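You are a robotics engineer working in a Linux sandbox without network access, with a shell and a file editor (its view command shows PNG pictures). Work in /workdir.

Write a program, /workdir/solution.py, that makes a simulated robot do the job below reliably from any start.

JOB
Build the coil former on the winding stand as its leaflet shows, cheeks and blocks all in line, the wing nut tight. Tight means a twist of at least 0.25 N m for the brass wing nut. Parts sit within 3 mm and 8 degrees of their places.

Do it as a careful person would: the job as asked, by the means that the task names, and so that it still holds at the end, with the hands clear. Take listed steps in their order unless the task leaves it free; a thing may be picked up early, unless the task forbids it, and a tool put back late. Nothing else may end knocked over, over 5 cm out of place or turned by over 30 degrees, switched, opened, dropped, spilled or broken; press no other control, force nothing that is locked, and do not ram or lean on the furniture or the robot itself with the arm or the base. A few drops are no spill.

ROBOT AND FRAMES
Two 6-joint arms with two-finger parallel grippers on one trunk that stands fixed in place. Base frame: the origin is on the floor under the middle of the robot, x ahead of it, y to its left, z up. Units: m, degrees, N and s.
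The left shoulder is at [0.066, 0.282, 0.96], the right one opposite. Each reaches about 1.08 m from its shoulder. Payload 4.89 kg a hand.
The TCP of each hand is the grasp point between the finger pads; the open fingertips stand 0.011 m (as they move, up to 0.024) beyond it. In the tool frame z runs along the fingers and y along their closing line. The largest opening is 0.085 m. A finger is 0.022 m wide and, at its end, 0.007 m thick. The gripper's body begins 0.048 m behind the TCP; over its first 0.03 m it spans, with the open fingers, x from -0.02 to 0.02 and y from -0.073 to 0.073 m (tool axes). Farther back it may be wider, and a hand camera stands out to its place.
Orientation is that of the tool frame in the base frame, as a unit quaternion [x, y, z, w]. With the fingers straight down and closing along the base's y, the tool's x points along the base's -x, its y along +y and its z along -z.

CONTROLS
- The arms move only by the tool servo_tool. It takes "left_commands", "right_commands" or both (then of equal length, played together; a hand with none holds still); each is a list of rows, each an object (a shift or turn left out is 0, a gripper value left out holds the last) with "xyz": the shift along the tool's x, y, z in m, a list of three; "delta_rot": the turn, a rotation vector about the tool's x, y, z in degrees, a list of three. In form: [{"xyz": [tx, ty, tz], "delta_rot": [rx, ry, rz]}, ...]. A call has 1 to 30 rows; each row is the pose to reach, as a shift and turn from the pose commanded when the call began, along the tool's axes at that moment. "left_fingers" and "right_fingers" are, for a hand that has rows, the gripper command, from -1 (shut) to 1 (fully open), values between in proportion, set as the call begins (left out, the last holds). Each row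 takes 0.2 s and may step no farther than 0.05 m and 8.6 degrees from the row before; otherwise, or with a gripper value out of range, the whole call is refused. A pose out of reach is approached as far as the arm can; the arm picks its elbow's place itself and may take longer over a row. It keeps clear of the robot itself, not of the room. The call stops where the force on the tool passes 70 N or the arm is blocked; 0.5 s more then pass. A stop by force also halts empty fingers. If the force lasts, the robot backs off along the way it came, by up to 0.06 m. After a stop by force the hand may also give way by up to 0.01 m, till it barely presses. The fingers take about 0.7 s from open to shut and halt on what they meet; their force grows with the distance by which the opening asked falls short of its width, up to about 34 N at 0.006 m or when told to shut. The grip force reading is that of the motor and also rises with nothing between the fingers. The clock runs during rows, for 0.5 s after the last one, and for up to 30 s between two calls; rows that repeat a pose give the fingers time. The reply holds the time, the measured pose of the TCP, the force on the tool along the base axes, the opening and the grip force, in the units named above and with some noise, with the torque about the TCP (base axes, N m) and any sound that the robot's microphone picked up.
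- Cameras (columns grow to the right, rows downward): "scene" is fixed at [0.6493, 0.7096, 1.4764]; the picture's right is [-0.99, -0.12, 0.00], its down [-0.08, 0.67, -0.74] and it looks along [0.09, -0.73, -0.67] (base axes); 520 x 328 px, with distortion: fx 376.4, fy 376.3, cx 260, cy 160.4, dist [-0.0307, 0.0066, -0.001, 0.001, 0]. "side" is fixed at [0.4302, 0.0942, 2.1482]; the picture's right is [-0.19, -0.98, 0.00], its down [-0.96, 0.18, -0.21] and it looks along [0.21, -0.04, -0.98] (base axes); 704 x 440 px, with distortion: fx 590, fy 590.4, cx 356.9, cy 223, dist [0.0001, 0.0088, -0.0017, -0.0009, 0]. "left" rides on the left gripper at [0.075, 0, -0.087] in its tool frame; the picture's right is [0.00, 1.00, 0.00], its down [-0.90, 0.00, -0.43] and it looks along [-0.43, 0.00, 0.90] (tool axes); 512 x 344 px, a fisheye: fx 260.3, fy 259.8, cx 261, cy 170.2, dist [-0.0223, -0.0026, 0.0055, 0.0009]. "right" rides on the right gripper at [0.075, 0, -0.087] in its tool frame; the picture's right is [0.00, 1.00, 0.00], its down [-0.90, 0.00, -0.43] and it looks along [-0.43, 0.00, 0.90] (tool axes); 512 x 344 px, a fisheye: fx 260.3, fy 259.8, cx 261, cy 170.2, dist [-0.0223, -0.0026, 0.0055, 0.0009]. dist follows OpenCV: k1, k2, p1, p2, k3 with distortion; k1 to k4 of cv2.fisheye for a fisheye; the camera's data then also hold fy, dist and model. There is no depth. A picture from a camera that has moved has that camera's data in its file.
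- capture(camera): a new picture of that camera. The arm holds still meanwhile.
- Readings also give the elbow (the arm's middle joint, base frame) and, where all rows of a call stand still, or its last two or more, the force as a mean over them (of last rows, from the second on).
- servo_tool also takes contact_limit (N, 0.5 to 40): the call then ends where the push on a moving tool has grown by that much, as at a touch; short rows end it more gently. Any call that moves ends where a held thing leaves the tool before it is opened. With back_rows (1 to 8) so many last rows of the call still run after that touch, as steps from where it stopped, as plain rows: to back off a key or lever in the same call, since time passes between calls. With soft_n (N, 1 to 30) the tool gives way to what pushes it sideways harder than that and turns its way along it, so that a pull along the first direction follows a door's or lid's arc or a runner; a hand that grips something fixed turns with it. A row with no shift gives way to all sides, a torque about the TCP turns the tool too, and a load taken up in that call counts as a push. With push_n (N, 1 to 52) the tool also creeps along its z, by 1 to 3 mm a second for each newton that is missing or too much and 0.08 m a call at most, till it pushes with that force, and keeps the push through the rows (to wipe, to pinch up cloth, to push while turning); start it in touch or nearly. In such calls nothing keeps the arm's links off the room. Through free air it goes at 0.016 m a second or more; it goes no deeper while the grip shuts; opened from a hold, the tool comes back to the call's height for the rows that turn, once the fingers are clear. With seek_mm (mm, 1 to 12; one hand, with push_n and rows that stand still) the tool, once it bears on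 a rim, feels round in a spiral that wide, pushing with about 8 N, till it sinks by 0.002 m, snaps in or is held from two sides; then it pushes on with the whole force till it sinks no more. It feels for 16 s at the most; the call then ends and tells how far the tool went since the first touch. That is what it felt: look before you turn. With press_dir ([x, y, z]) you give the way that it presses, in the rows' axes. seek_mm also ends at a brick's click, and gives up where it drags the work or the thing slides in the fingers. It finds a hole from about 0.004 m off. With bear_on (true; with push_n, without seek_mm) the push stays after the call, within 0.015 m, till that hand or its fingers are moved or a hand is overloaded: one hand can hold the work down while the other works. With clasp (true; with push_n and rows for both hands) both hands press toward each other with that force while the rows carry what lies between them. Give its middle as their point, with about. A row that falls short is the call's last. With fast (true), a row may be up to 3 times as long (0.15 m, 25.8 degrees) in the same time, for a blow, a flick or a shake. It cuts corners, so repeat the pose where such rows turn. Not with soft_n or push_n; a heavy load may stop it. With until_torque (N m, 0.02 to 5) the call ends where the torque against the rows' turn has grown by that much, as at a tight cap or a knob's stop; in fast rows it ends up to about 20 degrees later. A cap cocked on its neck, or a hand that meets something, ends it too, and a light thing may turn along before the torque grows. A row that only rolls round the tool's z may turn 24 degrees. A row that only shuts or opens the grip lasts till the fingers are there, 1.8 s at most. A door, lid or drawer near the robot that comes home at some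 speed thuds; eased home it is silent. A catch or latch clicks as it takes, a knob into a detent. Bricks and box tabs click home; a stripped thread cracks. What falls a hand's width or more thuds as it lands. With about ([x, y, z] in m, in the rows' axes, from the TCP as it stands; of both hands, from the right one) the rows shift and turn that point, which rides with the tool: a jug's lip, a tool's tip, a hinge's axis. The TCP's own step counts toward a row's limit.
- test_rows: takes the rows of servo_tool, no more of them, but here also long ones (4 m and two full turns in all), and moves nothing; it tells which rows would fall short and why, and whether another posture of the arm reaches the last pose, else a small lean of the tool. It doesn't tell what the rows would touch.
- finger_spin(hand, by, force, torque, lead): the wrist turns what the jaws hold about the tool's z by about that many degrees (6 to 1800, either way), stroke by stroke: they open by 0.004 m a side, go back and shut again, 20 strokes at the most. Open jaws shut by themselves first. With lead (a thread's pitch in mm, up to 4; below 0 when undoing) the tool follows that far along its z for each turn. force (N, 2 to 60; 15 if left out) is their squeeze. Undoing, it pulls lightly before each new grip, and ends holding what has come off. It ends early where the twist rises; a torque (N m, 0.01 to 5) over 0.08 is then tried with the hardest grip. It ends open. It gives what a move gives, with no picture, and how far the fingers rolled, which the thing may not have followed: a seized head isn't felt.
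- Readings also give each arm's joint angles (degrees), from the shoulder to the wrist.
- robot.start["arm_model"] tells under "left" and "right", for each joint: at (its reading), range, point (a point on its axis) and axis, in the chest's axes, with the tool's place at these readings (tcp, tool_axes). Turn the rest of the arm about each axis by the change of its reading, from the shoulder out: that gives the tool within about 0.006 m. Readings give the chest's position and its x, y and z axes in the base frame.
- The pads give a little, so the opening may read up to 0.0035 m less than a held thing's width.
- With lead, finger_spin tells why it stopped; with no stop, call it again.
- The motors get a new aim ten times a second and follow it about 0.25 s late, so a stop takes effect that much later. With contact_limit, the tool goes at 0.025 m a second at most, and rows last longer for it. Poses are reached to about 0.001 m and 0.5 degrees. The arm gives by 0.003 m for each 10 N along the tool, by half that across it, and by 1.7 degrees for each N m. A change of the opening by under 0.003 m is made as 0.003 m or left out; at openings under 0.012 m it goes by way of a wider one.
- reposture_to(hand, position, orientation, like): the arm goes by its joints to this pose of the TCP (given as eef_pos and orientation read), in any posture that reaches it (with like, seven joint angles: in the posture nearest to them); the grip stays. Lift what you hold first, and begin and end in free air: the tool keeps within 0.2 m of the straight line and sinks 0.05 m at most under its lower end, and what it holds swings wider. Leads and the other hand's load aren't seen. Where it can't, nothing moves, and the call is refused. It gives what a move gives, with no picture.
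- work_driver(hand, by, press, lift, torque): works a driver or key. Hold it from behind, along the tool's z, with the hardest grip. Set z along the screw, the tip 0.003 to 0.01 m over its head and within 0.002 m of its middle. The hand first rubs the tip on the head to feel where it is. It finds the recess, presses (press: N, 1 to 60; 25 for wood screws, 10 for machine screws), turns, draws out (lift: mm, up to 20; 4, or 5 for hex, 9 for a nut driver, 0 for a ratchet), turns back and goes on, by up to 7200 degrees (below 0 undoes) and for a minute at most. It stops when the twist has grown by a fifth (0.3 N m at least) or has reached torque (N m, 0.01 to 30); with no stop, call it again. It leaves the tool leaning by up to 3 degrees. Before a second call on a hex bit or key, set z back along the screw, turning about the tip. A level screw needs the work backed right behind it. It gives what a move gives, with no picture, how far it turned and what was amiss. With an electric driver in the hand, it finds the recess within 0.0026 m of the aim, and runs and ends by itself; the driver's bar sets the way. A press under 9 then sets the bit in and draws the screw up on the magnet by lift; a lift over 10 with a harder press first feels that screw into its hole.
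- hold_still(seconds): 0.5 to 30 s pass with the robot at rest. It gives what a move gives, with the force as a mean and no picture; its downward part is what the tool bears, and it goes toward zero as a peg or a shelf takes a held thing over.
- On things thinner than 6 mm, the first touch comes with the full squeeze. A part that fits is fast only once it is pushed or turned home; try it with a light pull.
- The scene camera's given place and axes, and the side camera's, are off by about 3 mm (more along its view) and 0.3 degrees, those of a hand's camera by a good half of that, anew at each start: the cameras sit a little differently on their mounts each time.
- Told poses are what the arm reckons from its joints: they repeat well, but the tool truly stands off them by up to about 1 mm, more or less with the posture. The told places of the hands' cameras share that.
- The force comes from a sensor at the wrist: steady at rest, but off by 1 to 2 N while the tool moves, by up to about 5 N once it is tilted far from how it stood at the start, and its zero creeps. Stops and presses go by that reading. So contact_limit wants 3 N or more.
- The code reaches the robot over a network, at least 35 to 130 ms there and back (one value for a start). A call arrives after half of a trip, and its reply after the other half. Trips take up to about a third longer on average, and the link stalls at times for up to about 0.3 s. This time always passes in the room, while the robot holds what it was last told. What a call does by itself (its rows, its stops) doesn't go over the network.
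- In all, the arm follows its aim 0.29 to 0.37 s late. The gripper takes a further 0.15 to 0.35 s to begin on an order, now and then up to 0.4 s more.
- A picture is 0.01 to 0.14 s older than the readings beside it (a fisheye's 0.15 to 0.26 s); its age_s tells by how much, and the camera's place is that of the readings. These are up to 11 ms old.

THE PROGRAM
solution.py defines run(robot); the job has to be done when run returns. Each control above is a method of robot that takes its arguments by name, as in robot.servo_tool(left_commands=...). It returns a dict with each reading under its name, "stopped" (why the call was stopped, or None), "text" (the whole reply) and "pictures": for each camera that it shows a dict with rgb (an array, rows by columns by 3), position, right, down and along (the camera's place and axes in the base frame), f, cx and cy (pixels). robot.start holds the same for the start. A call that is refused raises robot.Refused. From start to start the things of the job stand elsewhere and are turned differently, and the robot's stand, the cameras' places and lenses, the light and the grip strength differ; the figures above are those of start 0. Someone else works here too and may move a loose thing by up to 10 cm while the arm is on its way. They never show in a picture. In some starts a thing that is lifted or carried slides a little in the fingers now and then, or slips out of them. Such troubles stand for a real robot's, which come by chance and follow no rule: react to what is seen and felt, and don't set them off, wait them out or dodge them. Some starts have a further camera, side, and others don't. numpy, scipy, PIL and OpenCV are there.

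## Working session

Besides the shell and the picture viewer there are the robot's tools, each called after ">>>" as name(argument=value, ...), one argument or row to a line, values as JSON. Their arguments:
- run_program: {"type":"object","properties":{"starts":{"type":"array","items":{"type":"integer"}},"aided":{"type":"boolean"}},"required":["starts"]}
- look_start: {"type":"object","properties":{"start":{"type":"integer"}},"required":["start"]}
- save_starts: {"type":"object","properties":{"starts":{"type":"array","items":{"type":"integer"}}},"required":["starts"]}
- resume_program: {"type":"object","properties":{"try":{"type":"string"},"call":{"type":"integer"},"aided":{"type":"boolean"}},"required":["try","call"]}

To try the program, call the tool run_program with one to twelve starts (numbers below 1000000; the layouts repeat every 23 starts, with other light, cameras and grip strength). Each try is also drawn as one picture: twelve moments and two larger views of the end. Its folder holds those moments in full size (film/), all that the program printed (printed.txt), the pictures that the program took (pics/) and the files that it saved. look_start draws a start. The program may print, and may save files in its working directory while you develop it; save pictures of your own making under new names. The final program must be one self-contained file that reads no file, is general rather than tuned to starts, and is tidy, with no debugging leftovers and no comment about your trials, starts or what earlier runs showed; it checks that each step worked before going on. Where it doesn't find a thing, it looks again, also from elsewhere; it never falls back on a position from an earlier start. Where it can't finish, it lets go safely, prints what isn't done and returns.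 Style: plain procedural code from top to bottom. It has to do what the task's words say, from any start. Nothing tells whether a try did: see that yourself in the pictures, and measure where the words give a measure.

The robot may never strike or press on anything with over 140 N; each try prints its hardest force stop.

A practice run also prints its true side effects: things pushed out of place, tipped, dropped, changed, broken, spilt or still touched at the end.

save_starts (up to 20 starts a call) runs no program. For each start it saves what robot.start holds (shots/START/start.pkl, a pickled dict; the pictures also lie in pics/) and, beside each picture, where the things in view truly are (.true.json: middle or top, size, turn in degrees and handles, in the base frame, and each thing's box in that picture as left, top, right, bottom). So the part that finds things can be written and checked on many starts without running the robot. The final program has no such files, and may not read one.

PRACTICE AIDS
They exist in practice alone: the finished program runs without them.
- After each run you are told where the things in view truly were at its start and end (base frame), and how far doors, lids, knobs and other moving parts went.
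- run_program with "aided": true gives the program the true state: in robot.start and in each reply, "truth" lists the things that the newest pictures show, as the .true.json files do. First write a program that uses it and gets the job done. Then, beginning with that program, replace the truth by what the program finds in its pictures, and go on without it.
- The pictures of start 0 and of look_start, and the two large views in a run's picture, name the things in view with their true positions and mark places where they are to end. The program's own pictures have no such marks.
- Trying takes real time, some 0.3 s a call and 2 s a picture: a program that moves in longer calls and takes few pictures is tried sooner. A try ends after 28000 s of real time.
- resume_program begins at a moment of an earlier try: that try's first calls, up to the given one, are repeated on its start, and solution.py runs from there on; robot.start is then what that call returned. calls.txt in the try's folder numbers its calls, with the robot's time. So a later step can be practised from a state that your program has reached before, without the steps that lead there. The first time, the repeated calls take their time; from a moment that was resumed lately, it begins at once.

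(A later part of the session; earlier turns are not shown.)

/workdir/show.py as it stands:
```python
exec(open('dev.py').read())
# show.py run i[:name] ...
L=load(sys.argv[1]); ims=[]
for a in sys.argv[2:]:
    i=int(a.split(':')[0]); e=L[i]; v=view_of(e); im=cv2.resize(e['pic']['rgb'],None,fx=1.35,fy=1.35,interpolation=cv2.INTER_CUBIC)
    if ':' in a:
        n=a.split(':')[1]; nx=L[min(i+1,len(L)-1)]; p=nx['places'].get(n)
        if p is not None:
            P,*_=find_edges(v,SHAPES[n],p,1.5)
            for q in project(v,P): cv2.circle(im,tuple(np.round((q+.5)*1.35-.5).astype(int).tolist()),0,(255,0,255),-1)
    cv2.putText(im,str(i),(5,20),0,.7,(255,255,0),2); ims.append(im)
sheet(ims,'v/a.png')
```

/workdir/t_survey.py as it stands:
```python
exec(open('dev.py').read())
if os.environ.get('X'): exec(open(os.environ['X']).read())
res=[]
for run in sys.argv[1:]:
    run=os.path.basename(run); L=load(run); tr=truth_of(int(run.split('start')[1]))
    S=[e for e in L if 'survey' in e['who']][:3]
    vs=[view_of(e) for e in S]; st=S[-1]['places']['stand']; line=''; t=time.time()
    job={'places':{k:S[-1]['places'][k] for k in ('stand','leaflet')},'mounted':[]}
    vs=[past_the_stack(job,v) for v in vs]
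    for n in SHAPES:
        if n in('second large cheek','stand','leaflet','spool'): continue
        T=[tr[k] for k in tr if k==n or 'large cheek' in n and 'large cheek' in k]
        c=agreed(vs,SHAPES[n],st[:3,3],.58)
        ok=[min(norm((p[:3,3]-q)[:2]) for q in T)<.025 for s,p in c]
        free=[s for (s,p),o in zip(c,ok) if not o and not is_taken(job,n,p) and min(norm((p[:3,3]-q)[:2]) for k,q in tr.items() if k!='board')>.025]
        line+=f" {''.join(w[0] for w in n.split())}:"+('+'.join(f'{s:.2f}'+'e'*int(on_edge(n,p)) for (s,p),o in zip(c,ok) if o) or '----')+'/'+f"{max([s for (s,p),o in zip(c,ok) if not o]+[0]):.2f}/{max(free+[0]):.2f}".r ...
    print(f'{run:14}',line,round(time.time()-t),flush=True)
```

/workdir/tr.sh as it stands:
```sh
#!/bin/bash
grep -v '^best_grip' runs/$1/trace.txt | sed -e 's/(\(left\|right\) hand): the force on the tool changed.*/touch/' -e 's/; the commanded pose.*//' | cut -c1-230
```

>>> run_program(
  starts=[4612,4613,4614,4615,4616,4617,4618,4619,4620,4621,4622,4626],
)

```text
start 4612: the program ran to its end; ended at 801 s after 330 calls; force stops 0; side effects: none; picture: runs/028_start4612/film.png
truly, at the start (base frame, m): large former cheek middle [0.858, 0.32, 0.75], turned 7.0 degrees; large former block middle [0.833, -0.142, 0.736], turned -7.0 degrees; large former cheek middle [0.717, 0.187, 0.75], turned 9.0 degrees; medium former block middle [0.984, -0.275, 0.736], turned -65.0 degrees; medium former cheek middle [0.7, 0.295, 0.75], turned 11.0 degrees; small former block middle [0.665, -0.17, 0.736], turned -137.0 degrees; small former cheek middle [0.875, 0.211, 0.75], turned 13.0 degrees; steel clamp collar middle [0.727, -0.017, 0.735], turned -61.0 degrees; brass wing nut middle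 [0.807, -0.368, 0.742], turned 172.0 degrees; ribbed parts board middle [0.787, 0.253, 0.739], turned -81.0 degrees
truly, at the end (base frame, m): large former cheek middle [0.85, 0.01, 0.782], turned -90.0 degrees; large former block middle [0.85, 0.01, 0.791], turned -90.0 degrees; large former cheek middle [0.85, 0.01, 0.8], turned 90.0 degrees; medium former block middle [0.85, 0.01, 0.809], turned 90.0 degrees; medium former cheek middle [0.85, 0.01, 0.818], turned 90.0 degrees; small former block middle [0.85, 0.01, 0.827], turned -90.0 degrees; small former cheek middle [0.85, 0.01, 0.836], turned -90.0 degrees; steel clamp collar middle [0.85, 0.01, 0.844], turned 174.0 degrees; brass wing nut middle [0.85, 0.01, 0.863], turned 128.0 degrees
truly, parts that move: brown spares mailer left inner wall turns from 90 (shut) to 0 (open) degrees: -0 at the start, -0 to -0 on the way, -0 at the end; brown spares mailer left wall top turns from 90 (shut) to 0 (open) degrees: -0 at the start, -0 to -0 on the way, -0 at the end; brown spares mailer left outer wall turns from 90 (shut) to 0 (open) degrees: -0 at the start, -0 to -0 on the way, -0 at the end; brown spares mailer left back ear turns from 90 (shut) to 0 (open) degrees: 0 at the start, 0 to 0 on the way, 0 at the end; brown spares mailer left lid wing turns from 90 (shut) to 0 (open) degrees: 0 at the start, 0 to 0 on the way, 0 at the end
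  touch short -1.2 seen 0.76 [ 0.   0.1 -0. ] 0.3
  on stand wing nut 0.81 <[  0.2   0.4 127.9] yaw 99.7 tilt 0.0>
  twist 0.63 0
  on stand wing nut 0.86 <[ -0.1   0.4 118.9] yaw 37.6 tilt 0.1>
The coil former is built and its wing nut is tight.
peak twist 0.64 force 8.1 calls 330 looks 45 real 771 cpu 73

start 4613: the program ran to its end; ended at 768 s after 315 calls; force stops 0; side effects: none; picture: runs/028_start4613/film.png
truly, at the start (base frame, m): large former cheek middle [0.851, 0.321, 0.75], turned 5.0 degrees; large former block middle [0.741, 0.037, 0.736], turned 108.0 degrees; large former cheek middle [0.706, 0.192, 0.75], turned 7.0 degrees; medium former block middle [0.689, -0.188, 0.736], turned -75.0 degrees; medium former cheek middle [0.692, 0.301, 0.75], turned 9.0 degrees; small former block middle [0.775, -0.215, 0.736], turned -38.0 degrees; small former cheek middle [0.865, 0.212, 0.75], turned 11.0 degrees; steel clamp collar middle [0.723, -0.354, 0.735], turned -75.0 degrees; brass wing nut middle [0.879, -0.211, 0.742], turned -32.0 degrees
truly, at the end (base frame, m): large former cheek middle [0.85, 0.06, 0.782], turned -89.0 degrees; large former block middle [0.85, 0.06, 0.791], turned 90.0 degrees; large former cheek middle [0.85, 0.059, 0.8], turned 90.0 degrees; medium former block middle [0.85, 0.059, 0.809], turned -91.0 degrees; medium former cheek middle [0.85, 0.06, 0.818], turned 90.0 degrees; small former block middle [0.85, 0.059, 0.827], turned -90.0 degrees; small former cheek middle [0.85, 0.06, 0.836], turned 90.0 degrees; steel clamp collar middle [0.85, 0.06, 0.844], turned -85.0 degrees; brass wing nut middle [0.85, 0.06, 0.863], turned 121.0 degrees
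truly, parts that move: brown spares mailer left inner wall turns from 90 (shut) to 0 (open) degrees: -0 at the start, -0 to -0 on the way, -0 at the end; brown spares mailer left wall top turns from 90 (shut) to 0 (open) degrees: -0 at the start, -0 to -0 on the way, -0 at the end; brown spares mailer left outer wall turns from 90 (shut) to 0 (open) degrees: -0 at the start, -0 to -0 on the way, -0 at the end; brown spares mailer left front ear turns from 90 (shut) to 0 (open) degrees: -0 at the start, -0 to -0 on the way, -0 at the end; brown spares mailer left back ear turns from 90 (shut) to 0 (open) degrees: 0 at the start, 0 to 0 on the way, 0 at the end
  touch short 1.4 seen 0.85 [-0.2  0.7 -0. ] 2.3
  on stand wing nut 0.88 <[  0.4   0.4 127.8] yaw 99.2 tilt 0.1>
  twist 0.53 0
  on stand wing nut 0.84 <[  0.4   0.4 119.3] yaw 31.2 tilt 0.1>
The coil former is built and its wing nut is tight.
peak twist 0.51 force 3.2 calls 315 looks 43 real 737 cpu 63

start 4614: the program ran to its end; ended at 796 s after 324 calls; force stops 0; side effects: none; picture: runs/028_start4614/film.png
truly, at the start (base frame, m): large former cheek middle [0.899, 0.143, 0.75], turned 3.0 degrees; large former block middle [0.784, -0.261, 0.736], turned 13.0 degrees; large former cheek middle [0.75, 0.019, 0.75], turned 5.0 degrees; medium former block middle [0.676, -0.235, 0.736], turned -112.0 degrees; medium former cheek middle [0.74, 0.129, 0.75], turned 7.0 degrees; small former block middle [0.768, -0.398, 0.736], turned -26.0 degrees; small former cheek middle [0.909, 0.033, 0.75], turned 9.0 degrees; steel clamp collar middle [0.933, -0.162, 0.735], turned 77.0 degrees; brass wing nut middle [0.817, -0.174, 0.742], turned -6.0 degrees; ribbed parts board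 middle [0.825, 0.081, 0.739], turned -85.0 degrees
truly, at the end (base frame, m): large former cheek middle [0.85, -0.09, 0.782], turned 90.0 degrees; large former block middle [0.85, -0.09, 0.791], turned -90.0 degrees; large former cheek middle [0.85, -0.09, 0.8], turned -89.0 degrees; medium former block middle [0.85, -0.09, 0.809], turned 90.0 degrees; medium former cheek middle [0.85, -0.09, 0.818], turned 90.0 degrees; small former block middle [0.85, -0.09, 0.827], turned -89.0 degrees; small former cheek middle [0.85, -0.09, 0.836], turned 90.0 degrees; steel clamp collar middle [0.85, -0.09, 0.844], turned 86.0 degrees; brass wing nut middle [0.85, -0.09, 0.863], turned 114.0 degrees
truly, parts that move: brown spares mailer left inner wall turns from 90 (shut) to 0 (open) degrees: -0 at the start, -0 to -0 on the way, -0 at the end; brown spares mailer left wall top turns from 90 (shut) to 0 (open) degrees: -0 at the start, -0 to -0 on the way, -0 at the end; brown spares mailer left outer wall turns from 90 (shut) to 0 (open) degrees: -0 at the start, -0 to -0 on the way, -0 at the end; brown spares mailer left back ear turns from 90 (shut) to 0 (open) degrees: 0 at the start, 0 to 0 on the way, 0 at the end; brown spares mailer left front ear turns from 90 (shut) to 0 (open) degrees: -0 at the start, -0 to -0 on the way, -0 at the end
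  touch short -0.5 seen 0.77 [-0.4 -0.1  0. ] 0.5
  on stand wing nut 0.92 <[  0.    0.1 128.4] yaw 99.7 tilt 0.1>
  twist 0.57 2
  on stand wing nut 0.91 <[  0.2   0.1 119.6] yaw 23.8 tilt 0.1>
The coil former is built and its wing nut is tight.
peak twist 0.58 force 7.2 calls 324 looks 43 real 764 cpu 69

start 4615: the program ran to its end; ended at 830 s after 355 calls; force stops 0; side effects: none; picture: runs/028_start4615/film.png
truly, at the start (base frame, m): large former cheek middle [0.959, 0.265, 0.75], turned -19.0 degrees; large former block middle [0.84, -0.142, 0.736], turned -56.0 degrees; large former cheek middle [0.774, 0.207, 0.75], turned -17.0 degrees; medium former block middle [0.727, -0.258, 0.736], turned -113.0 degrees; medium former cheek middle [0.806, 0.312, 0.75], turned -15.0 degrees; small former block middle [0.716, 0.005, 0.736], turned 50.0 degrees; small former cheek middle [0.927, 0.16, 0.75], turned -13.0 degrees; steel clamp collar middle [0.802, -0.007, 0.735], turned -19.0 degrees; brass wing nut middle [0.828, -0.267, 0.742], turned -48.0 degrees
truly, at the end (base frame, m): large former cheek middle [0.9, 0.009, 0.782], turned -90.0 degrees; large former block middle [0.9, 0.009, 0.791], turned -90.0 degrees; large former cheek middle [0.9, 0.01, 0.8], turned 90.0 degrees; medium former block middle [0.9, 0.009, 0.809], turned 90.0 degrees; medium former cheek middle [0.9, 0.009, 0.818], turned 89.0 degrees; small former block middle [0.9, 0.01, 0.827], turned 90.0 degrees; small former cheek middle [0.9, 0.01, 0.836], turned -90.0 degrees; steel clamp collar middle [0.9, 0.01, 0.844], turned -175.0 degrees; brass wing nut middle [0.9, 0.01, 0.863], turned 94.0 degrees
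truly, parts that move: brown spares mailer left inner wall turns from 90 (shut) to 0 (open) degrees: -0 at the start, -0 to -0 on the way, -0 at the end; brown spares mailer left wall top turns from 90 (shut) to 0 (open) degrees: -0 at the start, -0 to -0 on the way, -0 at the end; brown spares mailer left outer wall turns from 90 (shut) to 0 (open) degrees: -0 at the start, -0 to -0 on the way, -0 at the end; brown spares mailer left front ear turns from 90 (shut) to 0 (open) degrees: -0 at the start, -0 to -0 on the way, -0 at the end; brown spares mailer left back ear turns from 90 (shut) to 0 (open) degrees: 0 at the start, 0 to 0 on the way, 0 at the end
  !! call 87 ['stopped in row 4 (right hand): the held ']
  * put_down ['right'] 88
  * relocate ['large block'] 92
  !! call 158 ['stopped in row 4 (left hand): the held t']
  * put_down ['left'] 159
  * relocate ['medium cheek'] 163
  touch short -1.1 seen 0.74 [-0.3  0.2 -0. ] 0.1
  on stand wing nut 0.88 <[  0.4   0.6 128.3] yaw 78.9 tilt 0.1>
  twist 0.61 0
  on stand wing nut 0.85 <[  0.4   0.5 119.1] yaw 4.0 tilt 0.1>
The coil former is built and its wing nut is tight.
peak twist 0.63 force 9.9 calls 355 looks 47 real 795 cpu 69

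start 4616: the program ran to its end; ended at 772 s after 319 calls; force stops 0; side effects: none; picture: runs/028_start4616/film.png
truly, at the start (base frame, m): large former cheek middle [0.88, 0.21, 0.75], turned -10.0 degrees; large former block middle [0.75, -0.47, 0.736], turned 94.0 degrees; large former cheek middle [0.707, 0.123, 0.75], turned -8.0 degrees; medium former block middle [0.854, -0.385, 0.736], turned -176.0 degrees; medium former cheek middle [0.722, 0.232, 0.75], turned -6.0 degrees; small former block middle [0.707, -0.025, 0.736], turned 56.0 degrees; small former cheek middle [0.865, 0.101, 0.75], turned -4.0 degrees; steel clamp collar middle [0.871, -0.271, 0.735], turned 99.0 degrees; brass wing nut middle [0.731, -0.294, 0.742], turned 173.0 degrees; blue bearing carton middle [0.73, -0.57, 0.738], turned -82.0 degrees
truly, at the end (base frame, m): large former cheek middle [0.85, -0.09, 0.782], turned -90.0 degrees; large former block middle [0.85, -0.091, 0.791], turned -90.0 degrees; large former cheek middle [0.85, -0.091, 0.8], turned 90.0 degrees; medium former block middle [0.85, -0.091, 0.809], turned 90.0 degrees; medium former cheek middle [0.85, -0.09, 0.818], turned 90.0 degrees; small former block middle [0.85, -0.091, 0.827], turned -90.0 degrees; small former cheek middle [0.85, -0.091, 0.836], turned 90.0 degrees; steel clamp collar middle [0.85, -0.09, 0.844], turned 84.0 degrees; brass wing nut middle [0.85, -0.09, 0.863], turned 122.0 degrees
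truly, parts that move: brown spares mailer left inner wall turns from 90 (shut) to 0 (open) degrees: -0 at the start, -0 to -0 on the way, -0 at the end; brown spares mailer left wall top turns from 90 (shut) to 0 (open) degrees: -0 at the start, -0 to -0 on the way, -0 at the end; brown spares mailer left outer wall turns from 90 (shut) to 0 (open) degrees: -0 at the start, -0 to -0 on the way, -0 at the end; brown spares mailer left back ear turns from 90 (shut) to 0 (open) degrees: 0 at the start, 0 to 0 on the way, 0 at the end; brown spares mailer left front ear turns from 90 (shut) to 0 (open) degrees: -0 at the start, -0 to -0 on the way, -0 at the end
  touch short -0.9 seen 0.75 [-0.6  0.3  0.1] 0.4
  on stand wing nut 0.88 <[  0.4   0.3 129.5] yaw 99.7 tilt 0.1>
  twist 0.55 0
  on stand wing nut 0.85 <[  0.3   0.4 121. ] yaw 31.6 tilt 0.1>
The coil former is built and its wing nut is tight.
peak twist 0.54 force 7.8 calls 319 looks 42 real 738 cpu 64

start 4617: the program ran to its end; ended at 838 s after 349 calls; force stops 0; side effects: none; picture: runs/028_start4617/film.png
truly, at the start (base frame, m): large former cheek middle [0.925, 0.224, 0.75], turned -5.0 degrees; large former block middle [0.725, -0.363, 0.736], turned 156.0 degrees; large former cheek middle [0.76, 0.123, 0.75], turned -3.0 degrees; medium former block middle [0.971, -0.249, 0.736], turned 101.0 degrees; medium former cheek middle [0.765, 0.232, 0.75], turned -1.0 degrees; small former block middle [0.873, -0.209, 0.736], turned 165.0 degrees; small former cheek middle [0.919, 0.114, 0.75], turned 1.0 degrees; steel clamp collar middle [0.741, -0.073, 0.735], turned -144.0 degrees; brass wing nut middle [0.726, -0.156, 0.742], turned 35.0 degrees; ribbed parts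 board middle [0.842, 0.173, 0.739], turned -93.0 degrees; blue bearing carton middle [0.73, -0.57, 0.738], turned -82.0 degrees
truly, at the end (base frame, m): large former cheek middle [0.85, -0.09, 0.782], turned -90.0 degrees; large former block middle [0.85, -0.09, 0.791], turned 90.0 degrees; large former cheek middle [0.85, -0.091, 0.8], turned 90.0 degrees; medium former block middle [0.85, -0.091, 0.809], turned -90.0 degrees; medium former cheek middle [0.85, -0.09, 0.818], turned 91.0 degrees; small former block middle [0.85, -0.091, 0.827], turned -90.0 degrees; small former cheek middle [0.85, -0.09, 0.836], turned -90.0 degrees; steel clamp collar middle [0.85, -0.09, 0.844], turned 40.0 degrees; brass wing nut middle [0.85, -0.09, 0.863], turned -63.0 degrees
truly, parts that move: brown spares mailer left inner wall turns from 90 (shut) to 0 (open) degrees: -0 at the start, -0 to -0 on the way, -0 at the end; brown spares mailer left wall top turns from 90 (shut) to 0 (open) degrees: -0 at the start, -0 to -0 on the way, -0 at the end; brown spares mailer left outer wall turns from 90 (shut) to 0 (open) degrees: -0 at the start, -0 to -0 on the way, -0 at the end; brown spares mailer left back ear turns from 90 (shut) to 0 (open) degrees: 0 at the start, 0 to 0 on the way, 0 at the end
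  * relocate ['medium block'] 133
  * drag ['medium block'] 133
  !! call 233 ['heard: thud', 'stopped in row 7 (right hand): the held ']
  * put_down ['right'] 234
  * relocate ['wing nut'] 238
  touch short -1.0 seen 0.73 [ 0.4 -0.6  0.1] 1.3
  on stand wing nut 0.85 <[  0.2  -0.1 129. ] yaw 101.2 tilt 0.1>
  twist 0.52 0
  on stand wing nut 0.87 <[  0.2   0.1 120.2] yaw 26.3 tilt 0.1>
The coil former is built and its wing nut is tight.
peak twist 0.52 force 10.7 calls 349 looks 47 real 796 cpu 77

start 4618: the program ran to its end; ended at 833 s after 377 calls; force stops 0; side effects: none; picture: runs/028_start4618/film.png
truly, at the start (base frame, m): large former cheek middle [0.923, 0.231, 0.75], turned -5.0 degrees; large former block middle [0.894, -0.252, 0.736], turned 4.0 degrees; large former cheek middle [0.757, 0.13, 0.75], turned -3.0 degrees; medium former block middle [0.931, -0.156, 0.736], turned 109.0 degrees; medium former cheek middle [0.763, 0.24, 0.75], turned -1.0 degrees; small former block middle [0.694, -0.093, 0.736], turned -27.0 degrees; small former cheek middle [0.916, 0.121, 0.75], turned 1.0 degrees; steel clamp collar middle [0.841, -0.434, 0.735], turned -150.0 degrees; brass wing nut middle [0.717, -0.185, 0.742], turned 37.0 degrees; ribbed parts board middle [0.84, 0.181, 0.739], turned -93.0 degrees
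truly, at the end (base frame, m): large former cheek middle [0.85, -0.09, 0.782], turned -90.0 degrees; large former block middle [0.85, -0.09, 0.791], turned 90.0 degrees; large former cheek middle [0.85, -0.091, 0.8], turned 90.0 degrees; medium former block middle [0.85, -0.09, 0.809], turned 90.0 degrees; medium former cheek middle [0.85, -0.09, 0.818], turned 90.0 degrees; small former block middle [0.85, -0.091, 0.827], turned -91.0 degrees; small former cheek middle [0.85, -0.09, 0.836], turned -89.0 degrees; steel clamp collar middle [0.85, -0.09, 0.844], turned -141.0 degrees; brass wing nut middle [0.85, -0.09, 0.863], turned 137.0 degrees
truly, parts that move: brown spares mailer left inner wall turns from 90 (shut) to 0 (open) degrees: -0 at the start, -0 to -0 on the way, -0 at the end; brown spares mailer left wall top turns from 90 (shut) to 0 (open) degrees: -0 at the start, -0 to -0 on the way, -0 at the end; brown spares mailer left back ear turns from 90 (shut) to 0 (open) degrees: 0 at the start, 0 to 0 on the way, 0 at the end; brown spares mailer left outer wall turns from 90 (shut) to 0 (open) degrees: -0 at the start, -0 to -0 on the way, -0 at the end
  touch short -1.0 seen 0.83 [-0.5  0.9  0.1] 3.7
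  on stand wing nut 0.83 <[  0.1   0.5 128.8] yaw 100.9 tilt 0.1>
  twist 0.49 0
  on stand wing nut 0.85 <[  0.3   0.3 119.5] yaw 47.1 tilt 0.1>
The coil former is built and its wing nut is tight.
peak twist 0.49 force 5.5 calls 377 looks 47 real 795 cpu 71

start 4619: the program ran to its end; ended at 820 s after 335 calls; force stops 0; side effects: none; picture: runs/028_start4619/film.png
truly, at the start (base frame, m): large former cheek middle [0.831, 0.276, 0.75], turned 20.0 degrees; large former block middle [0.704, -0.035, 0.736], turned 172.0 degrees; large former cheek middle [0.723, 0.115, 0.75], turned 22.0 degrees; medium former block middle [0.839, -0.186, 0.736], turned 158.0 degrees; medium former cheek middle [0.682, 0.217, 0.75], turned 24.0 degrees; small former block middle [0.691, -0.192, 0.736], turned -31.0 degrees; small former cheek middle [0.872, 0.174, 0.75], turned 26.0 degrees; steel clamp collar middle [0.976, 0.009, 0.735], turned -103.0 degrees; brass wing nut middle [0.828, -0.289, 0.742], turned -41.0 degrees; blue bearing carton middle [0.73, -0.47, 0.738], turned -82.0 degrees; ribbed parts board middle [0.777, 0.195, 0.739], turned -68.0 degrees
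truly, at the end (base frame, m): large former cheek middle [0.85, 0.01, 0.782], turned 90.0 degrees; large former block middle [0.85, 0.01, 0.791], turned 90.0 degrees; large former cheek middle [0.85, 0.01, 0.8], turned 90.0 degrees; medium former block middle [0.85, 0.009, 0.809], turned -90.0 degrees; medium former cheek middle [0.85, 0.01, 0.818], turned 90.0 degrees; small former block middle [0.85, 0.009, 0.827], turned -90.0 degrees; small former cheek middle [0.85, 0.01, 0.836], turned -89.0 degrees; steel clamp collar middle [0.85, 0.01, 0.844], turned -142.0 degrees; brass wing nut middle [0.85, 0.01, 0.863], turned 127.0 degrees
truly, parts that move: brown spares mailer left inner wall turns from 90 (shut) to 0 (open) degrees: -0 at the start, -0 to -0 on the way, -0 at the end; brown spares mailer left wall top turns from 90 (shut) to 0 (open) degrees: -0 at the start, -0 to -0 on the way, -0 at the end; brown spares mailer left outer wall turns from 90 (shut) to 0 (open) degrees: -0 at the start, -0 to -0 on the way, -0 at the end; brown spares mailer left back ear turns from 90 (shut) to 0 (open) degrees: 0 at the start, 0 to 0 on the way, 0 at the end
  !! call 147 ['stopped in row 4 (left hand): the held t']
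  * put_down ['left'] 148
  * relocate ['medium cheek'] 152
  touch short -1.1 seen 0.80 [-0.1  0.7 -0. ] 2.9
  on stand wing nut 0.86 <[  0.1   0.2 128.6] yaw 98.9 tilt 0.0>
  twist 0.5 0
  on stand wing nut 0.82 <[  0.    0.1 119.9] yaw 36.7 tilt 0.2>
The coil former is built and its wing nut is tight.
peak twist 0.5 force 5.8 calls 335 looks 46 real 776 cpu 69

start 4620: the program ran to its end; ended at 813 s after 346 calls; force stops 0; side effects: none; picture: runs/028_start4620/film.png
truly, at the start (base frame, m): large former cheek middle [0.38, 0.139, 0.75], turned 72.0 degrees; large former block middle [0.621, -0.088, 0.736], turned -162.0 degrees; large former cheek middle [0.44, -0.046, 0.75], turned 74.0 degrees; medium former block middle [0.772, 0.176, 0.736], turned 90.0 degrees; medium former cheek middle [0.335, -0.015, 0.75], turned 76.0 degrees; small former block middle [0.733, -0.068, 0.736], turned 28.0 degrees; small former cheek middle [0.485, 0.108, 0.75], turned 78.0 degrees; steel clamp collar middle [0.768, 0.047, 0.735], turned -113.0 degrees; brass wing nut middle [0.926, 0.036, 0.742], turned 135.0 degrees; coil former leaflet middle [0.587, 0.37, 0.863], turned 6.0 degrees
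truly, at the end (base frame, m): large former cheek middle [0.64, 0.1, 0.782], turned -180.0 degrees; large former block middle [0.64, 0.1, 0.791], turned -180.0 degrees; large former cheek middle [0.64, 0.099, 0.8], turned 0.0 degrees; medium former block middle [0.64, 0.1, 0.809], turned -179.0 degrees; medium former cheek middle [0.64, 0.1, 0.818], turned -180.0 degrees; small former block middle [0.64, 0.099, 0.827], turned 180.0 degrees; small former cheek middle [0.64, 0.1, 0.836], turned 180.0 degrees; steel clamp collar middle [0.64, 0.1, 0.844], turned -24.0 degrees; brass wing nut middle [0.64, 0.1, 0.863], turned -162.0 degrees; coil former leaflet middle [0.587, 0.37, 0.863], turned 6.0 degrees
truly, parts that move: brown spares mailer left inner wall turns from 90 (shut) to 0 (open) degrees: -0 at the start, -0 to -0 on the way, -0 at the end; brown spares mailer left wall top turns from 90 (shut) to 0 (open) degrees: -0 at the start, -0 to -0 on the way, -0 at the end; brown spares mailer left outer wall turns from 90 (shut) to 0 (open) degrees: -0 at the start, -0 to -0 on the way, -0 at the end
  * relocate ['collar'] 203
  * put_down ['right'] 233
  touch short 1.3 seen 0.79 [-0.4 -0.3 -0. ] 0.3
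  on stand wing nut 0.78 <[ -0.1  -0.1 129.2] yaw 39.4 tilt 0.3>
  twist 0.67 5
  on stand wing nut 0.86 <[ -0.2  -0.1 119.7] yaw 18.1 tilt 0.2>
The coil former is built and its wing nut is tight.
peak twist 0.67 force 3.0 calls 346 looks 49 real 796 cpu 66

start 4621: the program ran to its end; ended at 841 s after 341 calls; force stops 0; side effects: none; picture: runs/028_start4621/film.png
truly, at the start (base frame, m): large former cheek middle [0.965, 0.304, 0.75], turned -11.0 degrees; large former block middle [0.815, -0.303, 0.736], turned -156.0 degrees; large former cheek middle [0.789, 0.221, 0.75], turned -9.0 degrees; medium former block middle [0.729, -0.068, 0.736], turned -133.0 degrees; medium former cheek middle [0.807, 0.33, 0.75], turned -7.0 degrees; small former block middle [0.928, -0.16, 0.736], turned 127.0 degrees; small former cheek middle [0.946, 0.195, 0.75], turned -5.0 degrees; steel clamp collar middle [0.846, -0.182, 0.735], turned 17.0 degrees; brass wing nut middle [0.708, -0.196, 0.742], turned 168.0 degrees
truly, at the end (base frame, m): large former cheek middle [0.9, 0.06, 0.782], turned -90.0 degrees; large former block middle [0.9, 0.059, 0.791], turned -90.0 degrees; large former cheek middle [0.9, 0.06, 0.8], turned 90.0 degrees; medium former block middle [0.9, 0.06, 0.809], turned -90.0 degrees; medium former cheek middle [0.9, 0.06, 0.818], turned 90.0 degrees; small former block middle [0.9, 0.059, 0.827], turned -90.0 degrees; small former cheek middle [0.9, 0.06, 0.836], turned -91.0 degrees; steel clamp collar middle [0.9, 0.06, 0.844], turned -4.0 degrees; brass wing nut middle [0.9, 0.06, 0.863], turned -86.0 degrees
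truly, parts that move: brown spares mailer left inner wall turns from 90 (shut) to 0 (open) degrees: -0 at the start, -0 to -0 on the way, -0 at the end; brown spares mailer left wall top turns from 90 (shut) to 0 (open) degrees: -0 at the start, -0 to -0 on the way, -0 at the end; brown spares mailer left outer wall turns from 90 (shut) to 0 (open) degrees: -0 at the start, -0 to -0 on the way, -0 at the end; brown spares mailer left front ear turns from 90 (shut) to 0 (open) degrees: -0 at the start, -0 to -0 on the way, -0 at the end; brown spares mailer left back ear turns from 90 (shut) to 0 (open) degrees: 0 at the start, 0 to 0 on the way, 0 at the end; brown spares mailer left lid wing turns from 90 (shut) to 0 (open) degrees: 0 at the start, 0 to 0 on the way, 0 at the end
  touch short 1.4 seen 0.77 [-0.6  0.1  0. ] 0.4
  on stand wing nut 0.80 <[  0.1   0.6 128.3] yaw 80.3 tilt 0.1>
  twist 0.59 0
  on stand wing nut 0.77 <[  0.    0.3 120.1] yaw 3.9 tilt 0.2>
The coil former is built and its wing nut is tight.
peak twist 0.57 force 6.3 calls 341 looks 48 real 853 cpu 139

start 4622: the program ran to its end; ended at 794 s after 321 calls; force stops 0; side effects: none; picture: runs/028_start4622/film.png
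truly, at the start (base frame, m): large former cheek middle [0.876, 0.277, 0.75], turned -7.0 degrees; large former block middle [0.831, -0.378, 0.736], turned -4.0 degrees; large former cheek middle [0.707, 0.181, 0.75], turned -5.0 degrees; medium former block middle [0.773, -0.06, 0.736], turned -79.0 degrees; medium former cheek middle [0.717, 0.29, 0.75], turned -3.0 degrees; small former block middle [0.783, -0.233, 0.736], turned 48.0 degrees; small former cheek middle [0.867, 0.167, 0.75], turned -1.0 degrees; steel clamp collar middle [0.764, 0.045, 0.735], turned 98.0 degrees; brass wing nut middle [0.678, -0.268, 0.742], turned -71.0 degrees; ribbed parts board middle [0.792, 0.229, 0.739], turned -95.0 degrees
truly, at the end (base frame, m): large former cheek middle [0.85, 0.01, 0.782], turned -90.0 degrees; large former block middle [0.85, 0.009, 0.791], turned -90.0 degrees; large former cheek middle [0.85, 0.01, 0.8], turned 90.0 degrees; medium former block middle [0.85, 0.009, 0.809], turned -90.0 degrees; medium former cheek middle [0.85, 0.009, 0.818], turned 90.0 degrees; small former block middle [0.85, 0.009, 0.827], turned 90.0 degrees; small former cheek middle [0.85, 0.01, 0.836], turned 90.0 degrees; steel clamp collar middle [0.85, 0.01, 0.844], turned -136.0 degrees; brass wing nut middle [0.85, 0.01, 0.863], turned 84.0 degrees
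truly, parts that move: brown spares mailer left inner wall turns from 90 (shut) to 0 (open) degrees: -0 at the start, -0 to -0 on the way, -0 at the end; brown spares mailer left wall top turns from 90 (shut) to 0 (open) degrees: -0 at the start, -0 to -0 on the way, -0 at the end; brown spares mailer left back ear turns from 90 (shut) to 0 (open) degrees: 0 at the start, 0 to 0 on the way, 0 at the end; brown spares mailer left outer wall turns from 90 (shut) to 0 (open) degrees: -0 at the start, -0 to -0 on the way, -0 at the end; brown spares mailer left lid wing turns from 90 (shut) to 0 (open) degrees: 0 at the start, 0 to 0 on the way, 0 at the end; brown spares mailer left front ear turns from 90 (shut) to 0 (open) degrees: -0 at the start, -0 to -0 on the way, -0 at the end
  touch short -0.5 seen 0.73 [-0.5  0.5  0. ] 0.2
  on stand wing nut 0.84 <[  0.7   0.6 127.8] yaw 99.6 tilt 0.2>
  twist 0.55 0
  on stand wing nut 0.87 <[  0.4   0.5 119.7] yaw -6.1 tilt 0.0>
The coil former is built and its wing nut is tight.
peak twist 0.54 force 6.9 calls 321 looks 42 real 755 cpu 69

start 4626: the program ran to its end; ended at 816 s after 337 calls; force stops 0; side effects: none; picture: runs/028_start4626/film.png
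truly, at the start (base frame, m): large former cheek middle [0.357, 0.101, 0.75], turned 93.0 degrees; large former block middle [0.817, 0.165, 0.736], turned -1.0 degrees; large former cheek middle [0.481, -0.049, 0.75], turned 95.0 degrees; medium former block middle [0.943, 0.137, 0.736], turned 9.0 degrees; medium former cheek middle [0.371, -0.059, 0.75], turned 97.0 degrees; small former block middle [0.611, -0.028, 0.736], turned -102.0 degrees; small former cheek middle [0.467, 0.11, 0.75], turned 99.0 degrees; steel clamp collar middle [0.836, -0.082, 0.735], turned -150.0 degrees; brass wing nut middle [0.82, 0.247, 0.742], turned -81.0 degrees; coil former leaflet middle [0.533, 0.33, 0.863], turned -4.0 degrees; ribbed parts board middle [0.419, 0.026, 0.739], turned 5.0 degrees
truly, at the end (base frame, m): large former cheek middle [0.64, 0.1, 0.782], turned -180.0 degrees; large former block middle [0.64, 0.1, 0.791], turned 180.0 degrees; large former cheek middle [0.64, 0.1, 0.8], turned 0.0 degrees; medium former block middle [0.64, 0.1, 0.809], turned 0.0 degrees; medium former cheek middle [0.64, 0.1, 0.818], turned 0.0 degrees; small former block middle [0.64, 0.1, 0.827], turned -1.0 degrees; small former cheek middle [0.64, 0.1, 0.836], turned 180.0 degrees; steel clamp collar middle [0.64, 0.1, 0.844], turned 94.0 degrees; brass wing nut middle [0.64, 0.1, 0.863], turned 122.0 degrees; coil former leaflet middle [0.533, 0.33, 0.863], turned -4.0 degrees
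truly, parts that move: brown spares mailer left inner wall turns from 90 (shut) to 0 (open) degrees: -0 at the start, -0 to -0 on the way, -0 at the end; brown spares mailer left wall top turns from 90 (shut) to 0 (open) degrees: -0 at the start, -0 to -0 on the way, -0 at the end; brown spares mailer left back ear turns from 90 (shut) to 0 (open) degrees: 0 at the start, 0 to 0 on the way, 0 at the end
  * relocate ['wing nut'] 225
  * drag ['wing nut'] 225
  touch short -0.8 seen 0.68 [-0.2 -0.1  0. ] 0.6
  on stand wing nut 0.79 <[ -0.   -0.5 128.5] yaw 18.3 tilt 0.1>
  twist 0.46 0
  on stand wing nut 0.79 <[  0.1  -0.4 118.9] yaw 122.1 tilt 0.1>
The coil former is built and its wing nut is tight.
peak twist 0.45 force 9.3 calls 337 looks 46 real 784 cpu 72
```

```bash
cd /workdir && for r in 028_start4618 028_start4621; do echo == $r; ./tr.sh $r | grep -E '^mount|stop \[|lean|assign|survey\(' | cut -c1-150; done; cat runs/02[58]_*/trace.txt | grep -E 'lean' | awk '{for(i=1;i<=NF;i++) if($i=="seen") print $(i+2), $1,$2,$3}' | sort -n | head -8
```

```text
== 028_start4618
survey() @59 -> None
  first large cheek left lean 40: seen 0.42 0.66 change [-1.  -0.4  7.2] [ 0.5 -0.5  0. ] y [0.]
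  first large cheek left lean 40: seen 0.63 0.93 change [ 3.4 -0.3 -2.2] [-0.1 -1.1  0.1] y [-0.2]
    stop [-0.1 -1.1 55.8] [-0.2 -3.2  0.9] True
    stop [ 0.2 -1.  55.7] [-1.  -3.3  1.3] True
    stop [ 0.  -0.8 56.2] [-0.5 -2.4  0.9] True
  first large cheek left lean 38: seen 0.90 0.90 change [ 0.4 -0.2 -0.3] [-0.1 -0.1 -0.1] y [-0.4]
    stop [-0.4 -0.8 55.1] [-0.4 -0.7  1.2] True
    stop [ 0.3 -0.3 56.1] [ 0.  -0.9  1.6] True
    stop [-0.4 -0.8 55.6] [ 0.2 -0.5  1.7] True
    stop [-0.5 -1.2 -1.1] [-0.6 -0.2  3.5] False
mount(first large cheek) @96 -> None
  large block right lean 30: seen 0.27 0.86 change [2.3 0.1 4.4] [-0.2 -1.3  0.1] y [-0.2]
    stop [ 0.4  0.8 50.7] [-0.2  0.8  1.5] True
    stop [ 0.7  0.2 50.6] [-0.2  1.3  2. ] True
    stop [-0.2  1.2 50.1] [-0.2  1.3  1.3] True
    stop [ 0.2  1.2 50. ] [0.4 1.2 1.5] True
    stop [-0.2  1.9 -1. ] [-1.2  0.3  1.2] True
mount(large block) @122 -> None
  second large cheek right lean -30: seen 0.85 0.85 change [0.1 0.2 0.1] [ 0.3 -0.2 -0.7] y [0.2]
    stop [-0.2  0.3  1.8] [-0.4  1.   0.6] True
mount(second large cheek) @139 -> None
  medium block right lean -10: seen 0.84 0.84 change [0.4 0.4 0.1] [-0.   0.9  0.2] y [-0.4]
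    stop [-0.2 -0.1 -0.1] [-0.3 -0.7  1.3] True
mount(medium block) @156 -> None
  medium cheek left lean -30: seen 0.72 0.99 change [-0.2 -0.5  1.5] [-0.2 -0.2 -0.2] y [-0.2]
    stop [-0.4  0.5 -1.6] [-0.3 -0.8  5.8] False
mount(medium cheek) @174 -> None
  small block right lean -30: seen 0.75 0.75 change [ 0.  -0.3  0. ] [ 0.4  0.  -0.7] y [0.4]
    stop [-0.2  0.  -0.5] [-1.6  0.4  6.3] False
mount(small block) @192 -> None
  small cheek left lean -30: seen 0.88 0.88 change [0.7 0.6 0.4] [-0.3  0.1  0.3] y [0.]
    stop [-0.4  0.3 -0.1] [ 0.2 -0.9  0.9] True
mount(small cheek) @211 -> None
  collar right lean -30: seen 0.73 0.83 change [-2.   0.7 -0.3] [  0.  -16.7  -0. ] y [0.3]
  collar right lean -47: seen 0.75 0.75 change [ 0.1 -0.4  0.1] [-0.  0.  0.] y [-0.1]
    stop [-0.8 -0.4 13.1] [-0.3 -0.2  1.2] True
    stop [-1.  -0.4 13. ] [0.  0.8 0.6] True
    stop [-0.9 -0.4 12.9] [-0.2  0.7  1.1] True
  collar right lean -46: seen 0.77 0.77 change [-0.   0.4 -0. ] [ 0.  0. -0.] y [0.3]
    stop [-0.1 -0.3 12.9] [-0.1 -0.2  0.8] True
    stop [-0.2 -0.3 12.8] [0.5 0.1 0.3] True
    stop [-0.1 -0.5 12.8] [0.7 0.2 0.5] True
    stop [-0.3 -0.  11.2] [-0.2  0.5  0.7] True
    stop [-0.3  0.3 11.1] [0.2 0.3 0.2] True
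    stop [-0.2  0.2 11. ] [-1.2  2.3  0.4] True
  collar right lean -47: seen 0.86 0.86 change [ 0.1 -0.2  0.1] [-0.   0.1  0. ] y [0.1]
    stop [-0.4  0.3 10.9] [0.1 0.5 0.6] True
    stop [-0.5  0.2 10.7] [0.2 0.3 0.9] True
    stop [-0.4  0.3 10.3] [0.4 0.6 0.7] True
    stop [-0.6  0.3  9.9] [0.  0.3 0.1] True
    stop [-0.4  0.2 10. ] [0.5 0.5 0.2] True
    stop [-0.9  0.6 -1.9] [-0.4  0.3  4.5] False
mount(collar) @269 -> None
  wing nut right lean -50: seen 0.74 0.74 change [-0.5  0.  -0.6] [-0.7  0.4  0.6] y [-0.1]
mount(wing nut) @288 -> None
== 028_start4621
   [look 17 call 57] right ['survey', 'assign', 'look_at']
   [look 18 call 60] right ['survey', 'assign', 'look_at']
   [look 23 call 77] right ['survey', 'assign', 'look_at']
survey() @77 -> None
  first large cheek left lean -30: seen 0.52 0.96 change [-1.1  0.   2.8] [-0.2 -0.9  0.2] y [0.3]
    stop [-0.4  0.1 55.9] [-0.6  0.2 -0.3] True
    stop [-0.3  0.6  0.4] [-1.3  0.6  1.5] True
mount(first large cheek) @96 -> None
  large block right lean -40: seen 0.93 0.93 change [ 0.3 -0.1  0.2] [ 0.2  0.3 -0.3] y [0.1]
    stop [-0.3  0.1  0.7] [0.4 0.3 0.2] True
mount(large block) @115 -> None
  second large cheek left lean -30: seen 0.99 0.99 change [-0.3  0.7 -0.2] [-0.1 -0.1  0.1] y [0.6]
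    stop [-0.3  0.1  0.7] [-4.9  1.4  0.7] True
mount(second large cheek) @134 -> None
  medium block left lean -30: seen 0.90 0.90 change [0.1 0.  0. ] [ 0.   0.1 -0.1] y [0.5]
    stop [-0.7  0.5  0.7] [0.5 0.1 0.1] True
mount(medium block) @150 -> None
  medium cheek left lean -30: seen 0.98 0.98 change [-0.1  0.5 -0.1] [-0.1 -0.   0.1] y [0.6]
    stop [-0.7 -0.2  0.8] [-5.  -0.8  1.6] True
mount(medium cheek) @166 -> None
  small block right lean -40: seen 0.99 0.99 change [ 0.6 -0.2  0.5] [ 0.2  0.2 -0.2] y [0.3]
    stop [-0.5 -0.3  0.5] [-0.1  0.   1. ] True
mount(small block) @185 -> None
  small cheek left lean 30: seen 0.77 0.77 change [ 0.6  0.1 -0.3] [-0.7  0.6 -1. ] y [0.1]
    stop [0.1 0.9 2.7] [-0.8  2.   1. ] True
    stop [-0.   0.8  0.6] [0.5 1.  1.6] True
mount(small cheek) @207 -> None
  collar right lean -30: seen 0.86 0.86 change [ 0.4 -0.2  0.3] [-0.  -0.1  0.1] y [0.2]
    stop [0.1 0.  0.5] [ 0.4 -0.3  1.4] True
mount(collar) @224 -> None
  wing nut left lean -50: seen 0.75 0.75 change [-0.4  0.2 -0.4] [ 0.1 -0.1 -0.1] y [0.2]
mount(wing nut) @244 -> None
0.66 first large cheek
0.66 wing nut right
0.67 wing nut right
0.68 wing nut right
0.69 wing nut right
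0.69 wing nut right
0.69 wing nut right
0.70 wing nut right
```

```bash
cd /workdir && ./tr.sh 028_start4621 | sed -n '/look 14 /,/^survey/p' | grep -v 'set_gap\|\[call' | cut -c1-170; python3 t_survey.py 028_start4621; python3 show.py 028_start4621 14 15 17 18
```

```text
   [look 14 call 46] right ['f', 'survey', 'look_at']
   [look 15 call 50] left ['f', 'survey', 'look_at']
   [look 16 call 53] left ['f', 'survey', 'look_at']
   [look 17 call 57] right ['survey', 'assign', 'look_at']
  recheck medium block seen 0.97 of 0.7 colour 0.24 round 0.00 <[730.2 -68.9 730. ] yaw 47.2 tilt 0.0> 1
recheck(medium block) @57 -> False
   [look 18 call 60] right ['survey', 'assign', 'look_at']
  recheck wing nut seen 0.90 of 0.62 colour 0.59 round 0.19 <[ 705.8 -210.2  741.5] yaw 167.5 tilt 90.0> 4
recheck(wing nut) @60 -> True
   [look 19 call 63] right ['f', 'survey', 'look_at']
   [look 20 call 66] right ['f', 'survey', 'look_at']
   [look 21 call 70] left ['f', 'survey', 'look_at']
   [look 22 call 73] left ['f', 'survey', 'look_at']
   [look 23 call 77] right ['survey', 'assign', 'look_at']
  recheck wing nut seen 0.89 of 0.62 colour 0.58 round 0.19 <[ 705.7 -210.1  741.5] yaw 167.5 tilt 90.0> 4
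recheck(wing nut) @77 -> True
survey() @77 -> None
028_start4621   flc:1.56+1.48+0.06e/.77/.27 mc:1.59/.69/.36 sc:1.38/.38/.38 lb:1.35/.36/.14 mb:0.97/.37/.09 sb:1.63/.12/.09 c:1.46/.31/.31 wn:0.72/.41/.41 b:1.42/.00/.00 bc:1.46/.46/.00 rc:0.65/.71/.37 30
```

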